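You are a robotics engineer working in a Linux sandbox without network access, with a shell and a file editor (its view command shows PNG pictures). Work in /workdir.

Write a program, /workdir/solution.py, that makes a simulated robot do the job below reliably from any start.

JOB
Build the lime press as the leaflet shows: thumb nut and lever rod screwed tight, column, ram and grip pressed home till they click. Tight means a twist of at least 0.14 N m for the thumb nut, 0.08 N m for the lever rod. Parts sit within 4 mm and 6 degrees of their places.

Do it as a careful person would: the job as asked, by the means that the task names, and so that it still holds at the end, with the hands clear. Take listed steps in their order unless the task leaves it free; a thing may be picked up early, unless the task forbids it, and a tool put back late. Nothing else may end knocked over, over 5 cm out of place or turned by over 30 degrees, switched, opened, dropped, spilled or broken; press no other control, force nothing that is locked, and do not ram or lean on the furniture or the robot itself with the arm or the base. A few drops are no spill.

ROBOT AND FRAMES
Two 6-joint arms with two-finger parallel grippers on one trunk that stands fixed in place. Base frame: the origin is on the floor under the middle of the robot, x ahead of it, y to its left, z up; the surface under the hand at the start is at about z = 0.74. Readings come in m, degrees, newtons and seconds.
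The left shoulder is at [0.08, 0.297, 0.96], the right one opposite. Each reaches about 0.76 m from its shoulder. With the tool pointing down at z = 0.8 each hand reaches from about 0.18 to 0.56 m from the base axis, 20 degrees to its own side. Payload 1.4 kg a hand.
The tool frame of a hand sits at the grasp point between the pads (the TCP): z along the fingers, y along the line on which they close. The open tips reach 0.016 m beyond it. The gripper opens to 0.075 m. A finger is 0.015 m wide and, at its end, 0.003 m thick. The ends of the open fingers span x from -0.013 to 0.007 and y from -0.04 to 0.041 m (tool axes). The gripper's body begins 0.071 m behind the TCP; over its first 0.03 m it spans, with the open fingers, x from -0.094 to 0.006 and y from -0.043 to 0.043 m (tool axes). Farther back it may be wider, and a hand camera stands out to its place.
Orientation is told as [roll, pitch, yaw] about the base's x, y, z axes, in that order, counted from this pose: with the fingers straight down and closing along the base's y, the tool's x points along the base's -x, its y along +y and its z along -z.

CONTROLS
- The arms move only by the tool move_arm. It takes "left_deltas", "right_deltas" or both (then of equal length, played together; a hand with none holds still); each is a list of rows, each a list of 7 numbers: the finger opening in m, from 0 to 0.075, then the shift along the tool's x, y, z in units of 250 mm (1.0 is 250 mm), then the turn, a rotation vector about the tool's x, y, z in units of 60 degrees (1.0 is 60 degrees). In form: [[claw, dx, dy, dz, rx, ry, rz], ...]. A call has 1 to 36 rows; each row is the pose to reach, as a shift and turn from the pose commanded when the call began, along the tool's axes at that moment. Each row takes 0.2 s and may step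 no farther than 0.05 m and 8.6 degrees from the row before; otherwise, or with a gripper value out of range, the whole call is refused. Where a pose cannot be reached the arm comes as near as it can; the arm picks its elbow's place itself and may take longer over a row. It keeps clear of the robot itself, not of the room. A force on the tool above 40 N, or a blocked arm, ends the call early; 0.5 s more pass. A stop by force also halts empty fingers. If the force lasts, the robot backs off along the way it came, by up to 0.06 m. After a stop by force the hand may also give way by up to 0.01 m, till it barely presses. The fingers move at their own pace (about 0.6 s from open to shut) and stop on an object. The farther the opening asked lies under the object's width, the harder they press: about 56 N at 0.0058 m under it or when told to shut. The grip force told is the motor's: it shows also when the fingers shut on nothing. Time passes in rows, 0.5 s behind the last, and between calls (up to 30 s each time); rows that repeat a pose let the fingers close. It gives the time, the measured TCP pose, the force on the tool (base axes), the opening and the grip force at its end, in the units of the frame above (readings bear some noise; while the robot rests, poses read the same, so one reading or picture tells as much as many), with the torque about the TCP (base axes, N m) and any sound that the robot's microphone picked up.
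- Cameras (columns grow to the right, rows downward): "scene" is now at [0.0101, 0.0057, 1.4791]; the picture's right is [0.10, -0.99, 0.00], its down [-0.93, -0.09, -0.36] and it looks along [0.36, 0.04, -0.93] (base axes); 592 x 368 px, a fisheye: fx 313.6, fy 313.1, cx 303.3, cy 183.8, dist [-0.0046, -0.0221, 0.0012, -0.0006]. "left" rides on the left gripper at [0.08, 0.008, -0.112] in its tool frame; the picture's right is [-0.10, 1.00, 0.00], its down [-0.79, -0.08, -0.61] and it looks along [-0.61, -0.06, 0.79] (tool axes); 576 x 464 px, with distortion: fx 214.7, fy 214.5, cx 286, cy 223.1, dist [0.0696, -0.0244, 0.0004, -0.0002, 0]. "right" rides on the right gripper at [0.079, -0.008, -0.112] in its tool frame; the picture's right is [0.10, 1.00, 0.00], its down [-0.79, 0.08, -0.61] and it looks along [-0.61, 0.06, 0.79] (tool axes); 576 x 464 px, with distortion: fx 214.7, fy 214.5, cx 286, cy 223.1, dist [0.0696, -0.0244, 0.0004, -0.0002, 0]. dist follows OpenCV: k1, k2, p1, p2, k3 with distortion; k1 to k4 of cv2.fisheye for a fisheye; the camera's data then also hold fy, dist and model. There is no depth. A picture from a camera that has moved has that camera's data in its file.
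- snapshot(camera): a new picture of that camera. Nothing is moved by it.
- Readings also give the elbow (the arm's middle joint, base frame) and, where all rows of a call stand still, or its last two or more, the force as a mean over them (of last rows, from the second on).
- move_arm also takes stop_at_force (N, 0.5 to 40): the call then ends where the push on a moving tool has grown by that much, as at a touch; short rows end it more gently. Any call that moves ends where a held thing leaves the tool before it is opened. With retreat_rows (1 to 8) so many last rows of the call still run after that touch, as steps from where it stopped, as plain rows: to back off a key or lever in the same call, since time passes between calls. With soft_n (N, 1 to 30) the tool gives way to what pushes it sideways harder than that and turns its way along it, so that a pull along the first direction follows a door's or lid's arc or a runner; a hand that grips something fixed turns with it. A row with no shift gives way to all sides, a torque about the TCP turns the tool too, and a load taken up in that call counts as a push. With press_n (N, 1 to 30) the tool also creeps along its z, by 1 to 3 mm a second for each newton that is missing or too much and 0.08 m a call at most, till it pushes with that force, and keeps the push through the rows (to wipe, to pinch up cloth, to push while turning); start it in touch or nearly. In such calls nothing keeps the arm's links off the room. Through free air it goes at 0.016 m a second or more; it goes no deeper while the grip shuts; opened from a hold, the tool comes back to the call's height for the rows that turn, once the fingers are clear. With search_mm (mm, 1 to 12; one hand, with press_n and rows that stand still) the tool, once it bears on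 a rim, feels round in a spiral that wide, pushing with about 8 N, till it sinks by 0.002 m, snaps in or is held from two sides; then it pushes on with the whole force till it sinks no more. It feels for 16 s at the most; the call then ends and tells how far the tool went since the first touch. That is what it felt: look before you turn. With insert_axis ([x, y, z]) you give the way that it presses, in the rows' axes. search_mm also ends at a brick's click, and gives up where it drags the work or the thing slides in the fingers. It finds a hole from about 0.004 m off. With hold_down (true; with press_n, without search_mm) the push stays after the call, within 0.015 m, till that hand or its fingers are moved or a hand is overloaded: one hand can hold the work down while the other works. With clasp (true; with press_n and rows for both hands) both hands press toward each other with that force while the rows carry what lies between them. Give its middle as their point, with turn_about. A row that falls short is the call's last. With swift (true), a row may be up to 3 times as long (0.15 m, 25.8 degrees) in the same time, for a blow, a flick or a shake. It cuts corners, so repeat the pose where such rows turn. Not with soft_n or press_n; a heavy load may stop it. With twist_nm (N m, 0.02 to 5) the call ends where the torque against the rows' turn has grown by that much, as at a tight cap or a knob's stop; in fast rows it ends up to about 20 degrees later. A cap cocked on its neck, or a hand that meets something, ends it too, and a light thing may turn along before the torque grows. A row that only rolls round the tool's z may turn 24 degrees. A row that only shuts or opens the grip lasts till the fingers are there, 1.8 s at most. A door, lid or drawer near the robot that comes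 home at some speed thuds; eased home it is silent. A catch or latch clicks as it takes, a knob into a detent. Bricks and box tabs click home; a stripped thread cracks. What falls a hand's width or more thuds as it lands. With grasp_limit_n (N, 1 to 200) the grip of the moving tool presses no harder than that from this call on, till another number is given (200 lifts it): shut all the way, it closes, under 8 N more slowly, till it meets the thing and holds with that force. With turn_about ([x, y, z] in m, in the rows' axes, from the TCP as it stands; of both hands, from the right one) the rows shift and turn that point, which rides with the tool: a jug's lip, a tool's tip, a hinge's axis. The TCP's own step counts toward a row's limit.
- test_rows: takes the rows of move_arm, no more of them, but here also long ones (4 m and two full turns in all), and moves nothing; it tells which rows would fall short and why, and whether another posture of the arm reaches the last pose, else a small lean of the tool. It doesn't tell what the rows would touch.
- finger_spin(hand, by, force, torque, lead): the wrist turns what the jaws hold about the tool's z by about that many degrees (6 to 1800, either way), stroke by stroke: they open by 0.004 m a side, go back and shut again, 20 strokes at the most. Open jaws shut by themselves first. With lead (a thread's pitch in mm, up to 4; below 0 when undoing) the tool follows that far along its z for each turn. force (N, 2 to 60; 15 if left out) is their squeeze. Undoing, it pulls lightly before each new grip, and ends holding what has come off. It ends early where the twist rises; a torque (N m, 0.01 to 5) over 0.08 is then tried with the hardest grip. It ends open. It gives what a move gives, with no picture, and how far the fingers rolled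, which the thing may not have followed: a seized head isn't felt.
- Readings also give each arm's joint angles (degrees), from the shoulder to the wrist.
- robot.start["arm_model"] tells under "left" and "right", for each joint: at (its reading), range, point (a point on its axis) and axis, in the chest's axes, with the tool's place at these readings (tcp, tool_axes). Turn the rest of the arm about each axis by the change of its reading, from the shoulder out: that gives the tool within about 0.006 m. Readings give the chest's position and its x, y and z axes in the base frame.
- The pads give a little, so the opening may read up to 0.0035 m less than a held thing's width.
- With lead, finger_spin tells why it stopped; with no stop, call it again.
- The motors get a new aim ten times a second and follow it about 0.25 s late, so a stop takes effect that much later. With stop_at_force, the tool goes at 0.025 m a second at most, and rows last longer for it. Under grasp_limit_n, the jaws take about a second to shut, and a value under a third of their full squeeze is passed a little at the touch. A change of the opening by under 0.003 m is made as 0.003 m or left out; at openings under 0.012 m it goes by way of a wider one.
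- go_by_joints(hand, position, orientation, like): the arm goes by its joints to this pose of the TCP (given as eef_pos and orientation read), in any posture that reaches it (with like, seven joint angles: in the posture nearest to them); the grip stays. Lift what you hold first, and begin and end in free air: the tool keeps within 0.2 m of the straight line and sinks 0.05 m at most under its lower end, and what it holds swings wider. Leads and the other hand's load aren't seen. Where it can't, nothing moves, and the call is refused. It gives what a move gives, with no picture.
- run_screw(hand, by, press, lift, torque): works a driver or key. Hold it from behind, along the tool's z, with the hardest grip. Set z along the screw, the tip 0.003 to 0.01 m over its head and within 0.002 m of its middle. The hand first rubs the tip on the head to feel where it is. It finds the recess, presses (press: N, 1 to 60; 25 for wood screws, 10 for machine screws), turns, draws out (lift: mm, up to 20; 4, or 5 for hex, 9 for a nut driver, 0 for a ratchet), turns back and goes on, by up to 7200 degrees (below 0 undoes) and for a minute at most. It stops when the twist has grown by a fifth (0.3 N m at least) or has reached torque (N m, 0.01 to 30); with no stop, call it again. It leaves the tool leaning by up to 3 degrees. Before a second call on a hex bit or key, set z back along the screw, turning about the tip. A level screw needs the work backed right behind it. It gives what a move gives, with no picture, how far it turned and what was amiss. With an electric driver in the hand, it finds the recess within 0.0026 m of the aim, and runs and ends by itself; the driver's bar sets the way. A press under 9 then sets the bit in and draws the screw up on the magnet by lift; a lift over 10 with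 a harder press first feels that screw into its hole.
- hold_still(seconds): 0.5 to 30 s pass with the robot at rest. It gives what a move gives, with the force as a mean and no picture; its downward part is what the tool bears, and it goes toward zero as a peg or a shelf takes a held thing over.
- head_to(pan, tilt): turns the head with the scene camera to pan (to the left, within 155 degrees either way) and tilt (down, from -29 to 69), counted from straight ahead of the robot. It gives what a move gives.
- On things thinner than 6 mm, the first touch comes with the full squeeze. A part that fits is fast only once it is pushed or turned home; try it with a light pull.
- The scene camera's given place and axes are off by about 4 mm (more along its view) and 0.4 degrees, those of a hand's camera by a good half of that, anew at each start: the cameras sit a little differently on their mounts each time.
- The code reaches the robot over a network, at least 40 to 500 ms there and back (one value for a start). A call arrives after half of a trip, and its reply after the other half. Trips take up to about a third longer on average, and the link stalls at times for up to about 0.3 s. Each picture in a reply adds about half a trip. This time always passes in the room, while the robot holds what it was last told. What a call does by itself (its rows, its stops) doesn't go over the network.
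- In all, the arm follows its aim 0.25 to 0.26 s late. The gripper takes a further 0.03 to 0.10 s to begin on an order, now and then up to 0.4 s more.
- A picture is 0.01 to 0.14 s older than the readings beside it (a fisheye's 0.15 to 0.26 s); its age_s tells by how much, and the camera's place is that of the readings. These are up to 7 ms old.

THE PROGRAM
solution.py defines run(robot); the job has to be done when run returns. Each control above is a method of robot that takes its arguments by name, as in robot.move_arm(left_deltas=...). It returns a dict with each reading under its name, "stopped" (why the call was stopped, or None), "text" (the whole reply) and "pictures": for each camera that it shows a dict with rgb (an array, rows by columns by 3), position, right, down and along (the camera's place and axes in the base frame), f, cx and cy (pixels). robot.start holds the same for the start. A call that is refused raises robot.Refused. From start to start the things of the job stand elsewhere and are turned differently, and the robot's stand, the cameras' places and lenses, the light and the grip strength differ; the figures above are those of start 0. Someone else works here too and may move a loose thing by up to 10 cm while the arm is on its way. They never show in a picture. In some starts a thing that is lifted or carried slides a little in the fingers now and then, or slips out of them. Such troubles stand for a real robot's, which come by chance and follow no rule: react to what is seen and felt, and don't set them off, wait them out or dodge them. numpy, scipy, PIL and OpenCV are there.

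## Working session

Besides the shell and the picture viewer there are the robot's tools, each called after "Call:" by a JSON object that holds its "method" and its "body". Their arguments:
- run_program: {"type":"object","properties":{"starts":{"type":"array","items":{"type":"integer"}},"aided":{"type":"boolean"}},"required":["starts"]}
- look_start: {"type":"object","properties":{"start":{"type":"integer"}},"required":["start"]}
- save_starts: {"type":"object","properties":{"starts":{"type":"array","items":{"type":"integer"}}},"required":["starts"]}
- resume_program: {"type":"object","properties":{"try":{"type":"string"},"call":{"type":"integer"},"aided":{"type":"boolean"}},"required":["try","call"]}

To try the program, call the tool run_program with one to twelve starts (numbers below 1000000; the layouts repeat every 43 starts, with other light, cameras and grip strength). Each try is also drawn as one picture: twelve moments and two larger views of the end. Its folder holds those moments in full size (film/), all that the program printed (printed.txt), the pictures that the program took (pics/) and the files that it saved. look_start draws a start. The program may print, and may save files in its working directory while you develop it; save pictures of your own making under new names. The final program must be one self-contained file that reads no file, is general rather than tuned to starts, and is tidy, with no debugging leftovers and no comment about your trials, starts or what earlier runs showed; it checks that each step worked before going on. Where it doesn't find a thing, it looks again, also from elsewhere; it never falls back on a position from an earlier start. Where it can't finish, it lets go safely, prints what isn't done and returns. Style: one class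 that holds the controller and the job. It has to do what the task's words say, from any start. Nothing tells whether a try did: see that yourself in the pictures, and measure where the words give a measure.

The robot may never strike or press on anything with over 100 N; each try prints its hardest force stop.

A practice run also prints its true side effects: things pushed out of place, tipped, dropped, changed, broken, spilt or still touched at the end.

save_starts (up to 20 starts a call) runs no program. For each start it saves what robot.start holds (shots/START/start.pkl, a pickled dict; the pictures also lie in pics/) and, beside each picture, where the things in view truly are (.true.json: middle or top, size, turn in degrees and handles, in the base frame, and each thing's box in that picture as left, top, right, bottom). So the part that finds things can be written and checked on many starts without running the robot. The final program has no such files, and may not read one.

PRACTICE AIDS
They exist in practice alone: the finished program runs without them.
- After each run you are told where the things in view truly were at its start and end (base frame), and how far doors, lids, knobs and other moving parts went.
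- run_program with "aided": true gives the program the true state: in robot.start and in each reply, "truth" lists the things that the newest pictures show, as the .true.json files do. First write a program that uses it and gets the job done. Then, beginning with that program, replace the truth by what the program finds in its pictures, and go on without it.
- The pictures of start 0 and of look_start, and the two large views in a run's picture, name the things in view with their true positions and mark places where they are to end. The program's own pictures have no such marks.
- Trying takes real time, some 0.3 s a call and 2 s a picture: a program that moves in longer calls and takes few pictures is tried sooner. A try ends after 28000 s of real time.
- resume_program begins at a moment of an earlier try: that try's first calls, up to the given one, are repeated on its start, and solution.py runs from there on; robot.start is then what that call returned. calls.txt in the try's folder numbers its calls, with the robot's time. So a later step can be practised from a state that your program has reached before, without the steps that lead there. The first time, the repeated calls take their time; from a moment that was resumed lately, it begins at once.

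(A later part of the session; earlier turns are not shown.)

```bash
cd /workdir; ls; wc -l src/*.py; cat src/a_geo.py src/b_shapes.py
```

```text
__pycache__
bak
dev
pics
runs
shots
solution.py
src
start0
tmp
   181 src/a_geo.py
   267 src/b_shapes.py
   295 src/c_vision.py
   487 src/d_job.py
   184 src/e_find.py
   565 src/e_job.py
     4 src/z_run.py
  1983 total
"""Builds the lime press with two soft arms, guided by the head and hand cameras.

Poses are 4 x 4 matrices in metres; shapes are written in millimetres. A part's
origin is the middle of its underside, and its x points from the cup to the column.
"""
import contextlib
import functools
import itertools
import re
from types import SimpleNamespace as Record

import cv2
import numpy as np
from scipy.linalg import block_diag
from scipy.ndimage import binary_fill_holes, gaussian_filter1d, maximum_filter1d, uniform_filter1d
from scipy.spatial import ConvexHull, cKDTree
from scipy.spatial.transform import Rotation

MM = 0.001
DEG = np.pi / 180
TABLE = 0.74
UP = np.array([0.0, 0.0, 1.0])
HANDS = ("left", "right")


# ------------------------------------------------------------------ poses

def rotation(v):
    """Matrix of a rotation vector."""
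    return cv2.Rodrigues(np.array(v, float))[0]


def pose(xyz=(0, 0, 0), rot=None):
    T = np.eye(4)
    T[:3, 3] = xyz
    if rot is not None:
        T[:3, :3] = rot
    return T


def upright(x, y, z, yaw=0.0):
    return pose((x, y, z), rotation((0, 0, yaw)))


def twist(v):
    return pose(v[:3], rotation(v[3:]))


def untwist(T):
    return np.r_[T[:3, 3], Rotation.from_matrix(T[:3, :3]).as_rotvec()]


def inv(T):
    return pose(-T[:3, :3].T @ T[:3, 3], T[:3, :3].T)


def apply(T, points):
    return np.asarray(points) @ T[:3, :3].T + T[:3, 3]


def shifted(T, step):
    return pose(T[:3, 3] + step, T[:3, :3])


def adjoint(T):
    """Carries a twist from the frame of T into the frame that T is given in."""
    R = T[:3, :3]
    return np.block([[R, np.cross(T[:3, 3], R.T).T], [np.zeros((3, 3)), R]])


def yaw_of(T):
    return np.arctan2(T[1, 0] - T[0, 1], T[0, 0] + T[1, 1])


def tilt_of(T):
    return np.arccos(np.clip(T[2, 2], -1, 1))


def level(T):
    return upright(*T[:3, 3], yaw_of(T))


def wrap(angle, period=2 * np.pi):
    return (angle + period / 2) % period - period / 2


def norm(v):
    return np.linalg.norm(v, axis=-1)


def spread(mm, deg):
    """Covariance of a twist from its standard deviations."""
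    return np.diag(np.r_[np.ones(3) * mm * MM, np.ones(3) * deg * DEG] ** 2)


def carried(cov, T):
    """A covariance of twists of the frame T, in the frame that T is given in."""
    return adjoint(T) @ cov @ adjoint(T).T


def nudged(T, frame, step):
    """A pose moved along with a twist of another frame."""
    return twist(untwist(frame @ twist(step) @ inv(frame) @ T))


def tool_pose(point, azimuth, pitch):
    """The tool at a point, leaning by pitch from straight down toward azimuth."""
    return pose(point, rotation((0, 0, azimuth)) @ rotation((0, np.pi - pitch, 0)))


# ------------------------------------------------------------------ the arm

AXES = (2, 1, 1, 1, 0, 2)
LINKS = np.array([(20, 0, 0), (0, 0, 264), (-60, 0, 245), (0, 0, 74), (0, 0, 0), (44, 0, 166.3)]) * MM
LOW = np.array([-145, -88, 2, -88, -88, -118]) * DEG
HIGH = np.array([145, 118, 175, 88, 88, 118]) * DEG
STIFFNESS = np.array([80.0, 80, 80, 10, 10, 10])
MASSES = np.array([0.0, 1.2, 1.0, 0.5, 0.4, 0.6])


def chain(q):
    """Frames of the six joints and of the tool, seen from the shoulder; q may hold many postures."""
    q = np.asarray(q)
    frames = np.zeros(q.shape[:-1] + (7, 4, 4))
    T = np.eye(4)
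    for j, axis in enumerate(AXES):
        a, b = (axis + 1) % 3, (axis + 2) % 3
        turn = np.zeros(q.shape[:-1] + (4, 4)) + np.eye(4)
        turn[..., a, a] = turn[..., b, b] = np.cos(q[..., j])
        turn[..., b, a] = np.sin(q[..., j])
        turn[..., a, b] = -turn[..., b, a]
        frames[..., j, :, :] = T = T @ turn
        T = T @ pose(LINKS[j])
    frames[..., 6, :, :] = T
    return frames


def joint_axes(frames):
    return np.stack([frames[..., j, :3, axis] for j, axis in enumerate(AXES)], -2)


def jacobian(q):
    frames = chain(q)
    axes = joint_axes(frames)
    return np.vstack([np.cross(axes, frames[6, :3, 3] - frames[:6, :3, 3]).T, axes.T])


def weight_torque(q):
    """What the arm's own weight does to each joint."""
    frames = chain(q)
    points = frames[..., :3, 3]
    middles = (points[..., :6, :] + points[..., 1:, :]) / 2
    beyond = np.triu(np.ones((6, 6))) * MASSES
    lever = beyond @ middles - beyond.sum(1)[:, None] * points[..., :6, :]
    return (np.cross(lever, -9.81 * UP) * joint_axes(frames)).sum(-1)


def posture(T):
    """Joint angles (elbow up) for tool poses seen from the shoulder; NaN where out of reach."""
    R = T[..., :3, :3]
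    wrist = T[..., :3, 3] - R @ LINKS[5]
    swing = np.arctan2(wrist[..., 1], wrist[..., 0])
    c, s = np.cos(swing)[..., None], np.sin(swing)[..., None]
    out, across = c * R[..., 0, :] + s * R[..., 1, :], c * R[..., 1, :] - s * R[..., 0, :]
    lean = np.pi + np.arctan2(-out[..., 2], -R[..., 2, 2])
    x = norm(wrist[..., :2]) - LINKS[0, 0] - LINKS[3, 2] * np.sin(lean)
    z = wrist[..., 2] - LINKS[3, 2] * np.cos(lean)
    upper, fore = norm(LINKS[1]), norm(LINKS[2])
    cosine = (x * x + z * z - upper ** 2 - fore ** 2) / (2 * upper * fore)
    bend = np.arccos(np.where(np.abs(cosine) <= 1, cosine, np.nan))
    shoulder = np.arctan2(x, z) - np.arctan2(fore * np.sin(bend), upper + fore * np.cos(bend))
    elbow = bend - np.arctan2(LINKS[2, 0], LINKS[2, 2])
    return np.stack([swing, shoulder, elbow, lean - shoulder - elbow,
                     -np.arcsin(np.clip(across[..., 2], -1, 1)), np.arctan2(across[..., 0], across[..., 1])], -1)


def leeway(q):
    """Angle left to the nearest joint end, a stretched elbow or a wrist over the shoulder."""
    room = np.minimum(q - LOW, HIGH - q).min(-1)
    wrist = norm(chain(np.nan_to_num(q))[..., 5, :2, 3])
    return np.nan_to_num(np.minimum(np.minimum(room, q[..., 2] - 24 * DEG), (wrist - 0.07) * 5), nan=-1)


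# ------------------------------------------------------------------ shapes
# An edge is sampled as rows of point and direction. A solid is a box or a cone:
# (is round, x, y, half length, half width, bottom, top, narrowing per height).

def line(a, b):
    a, b = np.array(a, float), np.array(b, float)
    count = max(2, int(norm(b - a) / 2) - 1)
    steps = np.arange(1, count + 1)[:, None] / (count + 1)
    return np.hstack([a + steps * (b - a), np.tile((b - a) / norm(b - a), (count, 1))])


def circle(r, z, x=0, y=0, first=0, last=360):
    count = max(4, int((last - first) * DEG * r / 2))
    a = (first + (last - first) * (np.arange(count) + 0.5) / count) * DEG
    return np.stack([x + r * np.cos(a), y + r * np.sin(a), z + 0 * a, -np.sin(a), np.cos(a), 0 * a], 1)


def rectangle(hx, hy, z, x=0, y=0, r=0):
    edges = [line((x + s * (hx - r), y + s * hy, z), (x - s * (hx - r), y + s * hy, z)) for s in (1, -1)]
    edges += [line((x + s * hx, y - s * (hy - r), z), (x + s * hx, y + s * (hy - r), z)) for s in (1, -1)]
    if r:
        edges += [circle(r, z, x + a * (hx - r), y + b * (hy - r), 90 * k, 90 * k + 90)
                  for k, (a, b) in enumerate(((1, 1), (-1, 1), (-1, -1), (1, -1)))]
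    return np.vstack(edges)


def square(half, z, x=0, y=0):
    return rectangle(half, half, z, x, y)


def corners(half, z0, z1, x=0, top=None):
    top = top or half
    return np.vstack([line((x + a * half, b * half, z0), (x + a * top, b * top, z1))
                      for a in (-1, 1) for b in (-1, 1)])


def box(hx, hy, z0, z1, x=0, y=0, taper=0):
    return (0, x, y, hx, hy, z0, z1, taper / (z1 - z0))


def cone(r0, r1, z0, z1, x=0, y=0):
    return (1, x, y, r0, r0, z0, z1, (r0 - r1) / (z1 - z0))


def turned(*profile):
    """Cones along a profile of (radius, height)."""
    return [cone(r0, r1, z0, z1) for (r0, z0), (r1, z1) in zip(profile, profile[1:]) if z1 > z0]


def shape(solids, edges=(), fillet=None):
    """A fillet is (centre line, radius) of a rounded upper edge, which shows only as an outline."""
    solids = np.array(solids, float) * [1, MM, MM, MM, MM, MM, MM, 1]
    low = np.c_[solids[:, 1:3] - solids[:, 3:5], solids[:, 5]].min(0)
    high = np.c_[solids[:, 1:3] + solids[:, 3:5], solids[:, 6]].max(0)
    return Record(solids=solids, edges=np.vstack([np.zeros((0, 6)), *edges]) * [MM, MM, MM, 1, 1, 1], fillet=fillet,
                  middle=(low + high) / 2, size=high - low, skin=skin(solids), hulls=[skin([s]) for s in solids])


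def skin(solids):
    """Points on the surface of solids."""
    points = []
    for is_round, x, y, hx, hy, z0, z1, taper in solids:
        for z in np.linspace(z0, z1, 2 + int((z1 - z0) / 0.02)):
            less = taper * (z - z0)
            count = 8 + 8 * int(max(hx, hy) / 0.016)
            a = np.arange(count) * 2 * np.pi / count
            ring = np.c_[np.cos(a), np.sin(a)]
            ring = ring if is_round else ring / np.abs(ring).max(1)[:, None]
            points.append(np.c_[ring * (hx - less, hy - less) + (x, y), np.full(count, z)])
    return np.vstack(points)


def distance(solids, points):
    """Distance of points from the nearest solid, negative inside."""
    is_round, x, y, hx, hy, z0, z1, taper = solids.T
    dx, dy, z = np.abs(points[..., :1] - x), np.abs(points[..., 1:2] - y), points[..., 2:]
    less = taper * (np.clip(z, z0, z1) - z0)
    a = np.where(is_round, np.hypot(dx, dy), dx) - hx + less
    b = np.where(is_round, -1, dy - hy + less)
    c = np.maximum(z0 - z, z - z1)
    outside = np.sqrt(np.maximum(a, 0) ** 2 + np.maximum(b, 0) ** 2 + np.maximum(c, 0) ** 2)
    return (outside + np.minimum(np.maximum(np.maximum(a, b), c), 0)).min(-1)


def least_gap(centres, radii, bodies):
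    """The distance, up to 5 cm, of each row of balls from the nearest of the (shape, pose) bodies."""
    gaps = np.full(centres.shape[:2], 0.05)
    radii = np.broadcast_to(radii, gaps.shape)
    for form, T in bodies:
        local = apply(inv(T), centres)
        near = norm(np.maximum(np.abs(local - form.middle) - form.size / 2, 0)) - radii < 0.05
        if near.any():
            gaps[near] = np.minimum(gaps[near], distance(form.solids, local[near]) - radii[near])
    return gaps.min(1)


def hidden(solids, points, eye, grow=-0.25 * MM):
    """Which points have a solid between them and the eye."""
    ray = eye - points + 1e-12
    result = np.zeros(len(points), bool)
    for is_round, x, y, hx, hy, z0, z1, taper in solids:
        a, b = (z0 - grow - points[:, 2]) / ray[:, 2], (z1 + grow - points[:, 2]) / ray[:, 2]
        enter, leave = np.maximum(np.minimum(a, b), 0), np.minimum(np.maximum(a, b), 1)
        px, py = points[:, 0] - x, points[:, 1] - y
        less, rate = taper * (points[:, 2] - z0) - grow, taper * ray[:, 2]
        if is_round:
            r = hx - less
            A = ray[:, 0] ** 2 + ray[:, 1] ** 2 - rate ** 2 + 1e-15
            B = px * ray[:, 0] + py * ray[:, 1] + r * rate
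            t = np.array([enter, leave, np.clip(-B / A, enter, np.maximum(enter, leave))])
            result |= (enter < leave) & (((A * t + 2 * B) * t + px ** 2 + py ** 2 - r ** 2).min(0) < 0)
            continue
        for p, d, half in ((px, ray[:, 0], hx), (-px, -ray[:, 0], hx), (py, ray[:, 1], hy), (-py, -ray[:, 1], hy)):
            t = (half - less - p) / (d + rate)
            leave = np.where(d + rate > 0, np.minimum(leave, t), leave)
            enter = np.where(d + rate < 0, np.maximum(enter, t), enter)
        result |= enter < leave
    return result


def contours(form, eye):
    """The edges of a shape and its outlines from this eye, without those that it hides itself."""
    edges = [form.edges]
    for is_round, x, y, r, _, z0, z1, taper in form.solids:
        cosine = (r - taper * (eye[2] - z0)) / (np.hypot(eye[0] - x, eye[1] - y) + 1e-9)
        if is_round and abs(cosine) < 1 and z1 - z0 > 2.5 * MM:
            for a in np.arctan2(eye[1] - y, eye[0] - x) + np.array([-1, 1]) * np.arccos(cosine):
                ends = [((x + radius * np.cos(a)) / MM, (y + radius * np.sin(a)) / MM, z / MM)
                        for radius, z in ((r, z0), (r - taper * (z1 - z0), z1))]
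                edges.append(line(*ends) * [MM, MM, MM, 1, 1, 1])
    if form.fillet:
        middle, along = form.fillet[0][:, :3] * MM, form.fillet[0][:, 3:]
        normal = np.cross(along, eye - middle)
        normal *= np.sign(normal[:, 2:]) / norm(normal)[:, None]
        outward = (normal * np.cross(along, UP)).sum(1) > 0
        edges.append(np.hstack([middle + form.fillet[1] * MM * normal, along])[outward])
    edges = np.vstack(edges)
    return edges[~hidden(form.solids, edges[:, :3], eye)]


def resting_poses(form, symmetry):
    """The ways in which a shape can lie on the table over the origin, upright first."""
    centre = form.skin.mean(0)
    faces = ConvexHull(form.skin - centre).equations
    stable = faces[(-faces[:, 3:] * faces[:, :3] @ faces[:, :3].T + faces[:, 3]).max(1) < 0.3 * MM]
    downs = [-UP]
    for down in stable[np.argsort(-stable[:, 3]), :3]:
        down = down if symmetry else np.array([norm(down[:2]), 0, down[2]])
        if all(norm(down - other if symmetry == 1 else down[2:] - other[2:]) > 0.35 for other in downs):
            downs.append(down)
    poses = []
    for down in downs:
        T = pose(rot=Rotation.align_vectors([-UP], [down])[0].as_matrix())
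        poses.append(shifted(T, [*-apply(T, form.middle)[:2], TABLE - apply(T, form.skin)[:, 2].min()]))
    return poses


SHAPES = {
    "base": shape(
        [box(59, 63, 0, 19), box(83, 39, 0, 19), box(77, 57, 0, 19), box(18.5, 18.5, 20, 47.2, 50, taper=2.7),
         cone(28.4, 28.4, 20, 26.2, -25)],
        [square(18.5, 20, 50), square(15.8, 47.6, 50), square(9.6, 47.3, 50), corners(18.5, 20, 47.6, 50, 15.8),
         circle(28.4, 26.2, -25), circle(25, 26.2, -25), circle(28.4, 20, -25)],
        fillet=(rectangle(80.9, 60.9, 16.5, r=22.5), 3.5)),
    "holder": shape(
        [box(105, 34, 0, 14), box(14.8, 14.8, 14, 54, -72), cone(22, 22, 14, 36, -6),
         cone(9.7, 9.7, 14, 40, 48), cone(9.7, 9.7, 14, 36, 88)],
        [rectangle(108, 36, 14, r=8), rectangle(108, 36, 0, r=8), square(14.8, 54, -72), square(14.8, 14, -72),
         corners(14.8, 14, 54, -72), circle(22, 14, -6), circle(9.7, 40, 48), circle(9.7, 14, 48),
         circle(9.7, 36, 88), circle(9.7, 14, 88)]),
    "leaflet": shape([box(1, 212, 0, 302), box(30, 212, 30, 302, 30)]),
    "column": shape(
        [box(9, 9, 0, 184), box(13, 13, 72, 80), cone(4, 4, 184, 198)],
        [corners(9, 2, 72), corners(9, 80, 182), square(9, 1), square(13, 72), square(13, 80), corners(13, 72, 80),
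         square(9, 183), circle(3.3, 198)]),
    "cup": shape(
        turned((24, 0), (25.7, 54)),
        [circle(25.7, 53.9), circle(24, 0.1)]),
    "ring arm": shape(
        [box(16, 16, 0, 34), box(15, 11, 0, 9, -30), cone(33, 33, 0, 9, -75)],
        [square(16, 34), square(16, 0), square(9.5, 34), corners(16, 0, 34), circle(26.6, 9, -75)]
        + [circle(33, z, -75, 0, 20, 340) for z in (0, 9)]
        + [line((-44, y, z), (-16, y, z)) for y in (-11, 11) for z in (0, 9)]),
    "funnel": shape(
        turned((4.8, 0), (4.8, 7.2), (25, 17.1), (25, 28), (28.1, 28), (28.1, 40)),
        [circle(27.5, 40), circle(28.1, 28), circle(25, 17.1), circle(4.8, 0)]),
    "strainer": shape(
        turned((25, 0), (25, 5.5), (28.4, 5.5), (28.4, 17), (11.5, 17), (3, 25)),
        [circle(28, 17), circle(28.4, 5.5), circle(25, 0)]),
    "dome": shape(
        turned((22.8, 0), (23.2, 10), (22.4, 18), (18.6, 24), (13.5, 28.5), (9.4, 28.5), (9.4, 40)),
        [circle(22.8, 0), circle(9.3, 40), circle(6.4, 40), circle(9.4, 28.6)]),
    "sleeve": shape(
        [box(13, 13, 0, 38)],
        [square(13, 38), square(13, 0), square(10, 38), corners(13, 0, 38)]),
    "gear head": shape(
        [box(15.7, 15.7, 0, 32), box(30, 12.7, 2.3, 31, -45), cone(14, 14, 0, 32, -75),
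         box(12, 12, 2.7, 10.2, -40, -26), cone(11, 11, 10.2, 30, -40, -26), box(7, 2, 9, 23, -45, 15)],
        [square(15.7, 32), square(15.7, 0), square(9.3, 32), corners(15.7, 0, 32), circle(5, 31, -75),
         circle(11, 30, -40, -26), circle(4.5, 29, -40, -26), square(12, 2.7, -40, -26), square(12, 10.2, -40, -26)]
        + [circle(14, z, -75, 0, 65, 295) for z in (0, 32)] + [circle(9, 17, -45, 16)[:, [0, 2, 1, 3, 5, 4]]]
        + [line((-69, y, z), (-16, y, z)) for y in (-12.7, 12.7) for z in (2.3, 31)]),
    "nut": shape(
        turned((9.1, 0), (9.1, 3.6), (13.5, 3.6), (13.5, 14.8), (11.1, 17.4)),
        [circle(9.1, 0), circle(13.5, 3.6), circle(13.5, 14.8), circle(11.1, 17.4)]),
    "ram": shape(
        turned((4.9, 0), (4.9, 72.2), (8.9, 72.2), (8.9, 83.8), (6.9, 86)),
        [circle(8.9, 72.2), circle(8.9, 83.8), circle(6.9, 86), circle(3.6, 0)]),
    "rod": shape(
        turned((4, 0), (4, 26), (8, 26), (8, 56), (4.8, 56), (4.8, 96), (3.2, 98)),
        [circle(8, 26), circle(8, 56), circle(3.2, 98), circle(3.2, 0)]),
    "grip": shape(
        turned((10.7, 0), (12.3, 49.2), (6.9, 53.9)),
        [circle(10.3, 0), circle(6.9, 53.9)]),
}

# A finger in slices across the tool's z: (z, least x, thickness); its flat side lies at x = 6.
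FINGER = np.array([(16, -5, 3.5), (8, -10, 5.2), (0, -17, 6.5), (-10, -26.4, 8.5), (-20, -36, 12.8),
                   (-30, -49, 16.9), (-38, -62, 21), (-45, -110, 25), (-58, -110, 25)]) * MM
# The arm as balls: (joint, place in its frame, radius).
LINK_BALLS = np.array([(1, 0, 0, 200, 45), (2, 0, 0, 0, 52), (2, -45, 0, 50, 48), (2, -55, 0, 100, 45),
                       (2, -60, 0, 150, 45), (2, -60, 0, 200, 45), (3, 0, 0, 0, 52), (3, 0, 0, 37, 52),
                       (4, 0, 0, 0, 48)])
HAND_BOXES = np.array([[(-96, -44, -100), (6, 44, -64)], [(-75, -31, -195), (-13, 31, -100)]]) * MM


def finger_outline(opening):
    """The fingertips as the hand's own camera sees them, in the tool frame."""
    edges = []
    for side in (-1, 1):
        y = side * opening / 2 / MM
        outer = [(6, y + side * thick, z) for z, _, thick in FINGER[:6] / MM]
        inner = [(least, y + side * max(0, -z) * 0.075, z) for z, least, _ in FINGER[:5] / MM]
        edges += [line(a, b) for path in (outer, inner) for a, b in zip(path, path[1:])]
        edges.append(line((6, y, 17.9), (6, y + 3 * side, 17.9)))
    return shape([box(31, 31, -195, -100, -44)], edges)


def finger_slices(opening):
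    """Corner points of both fingers, by finger and slice."""
    return np.array([[[(x, side * (opening / 2 + t), z) for x in (least, 6 * MM) for t in (0, thick)]
                      for z, least, thick in FINGER] for side in (-1, 1)])


@functools.lru_cache(None)
def hand_balls(opening):
    """The hand as balls (x, y, z, radius) in the tool frame."""
    balls = []
    for side, z in itertools.product((-1, 1), np.r_[15, 10, 5, 0, -6, -12, -19, -26, -33, -40, -51] * MM):
        least, thick = (np.interp(-z, -FINGER[:, 0], FINGER[:, k]) for k in (1, 2))
        r = min(thick / 2, 7 * MM)
        for x in np.linspace(least + r, 6 * MM - r, 2 + int(-least / (r + 8 * MM))):
            balls += [(x, side * (opening / 2 + y), z, r) for y in {r, thick - r}]
    for x, y in itertools.product(np.linspace(-79, -9, 5), np.linspace(-27, 27, 4)):
        balls.append((x * MM, y * MM, -0.081, 0.019))
    balls += [(-0.044, 0, z, 0.034) for z in (-0.11, -0.14, -0.17)]
    balls += [(x, 0, -0.12, 0.008) for x in np.arange(0, 0.07, 0.012)] + [(0.088, 0, -0.12, 0.022)]
    return np.array(balls)


def is_pinched(form, T, opening):
    """Whether a shape at this pose in the tool frame still lies against the pads."""
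    pad = [(x, opening / 2, z) for z in np.arange(-20, 19, 2) * MM
           for x in np.arange(np.interp(-z, -FINGER[:, 0], FINGER[:, 1]), 6.1 * MM, 2 * MM)]
    return distance(form.solids, apply(inv(T), pad)).min() < 2.5 * MM
```

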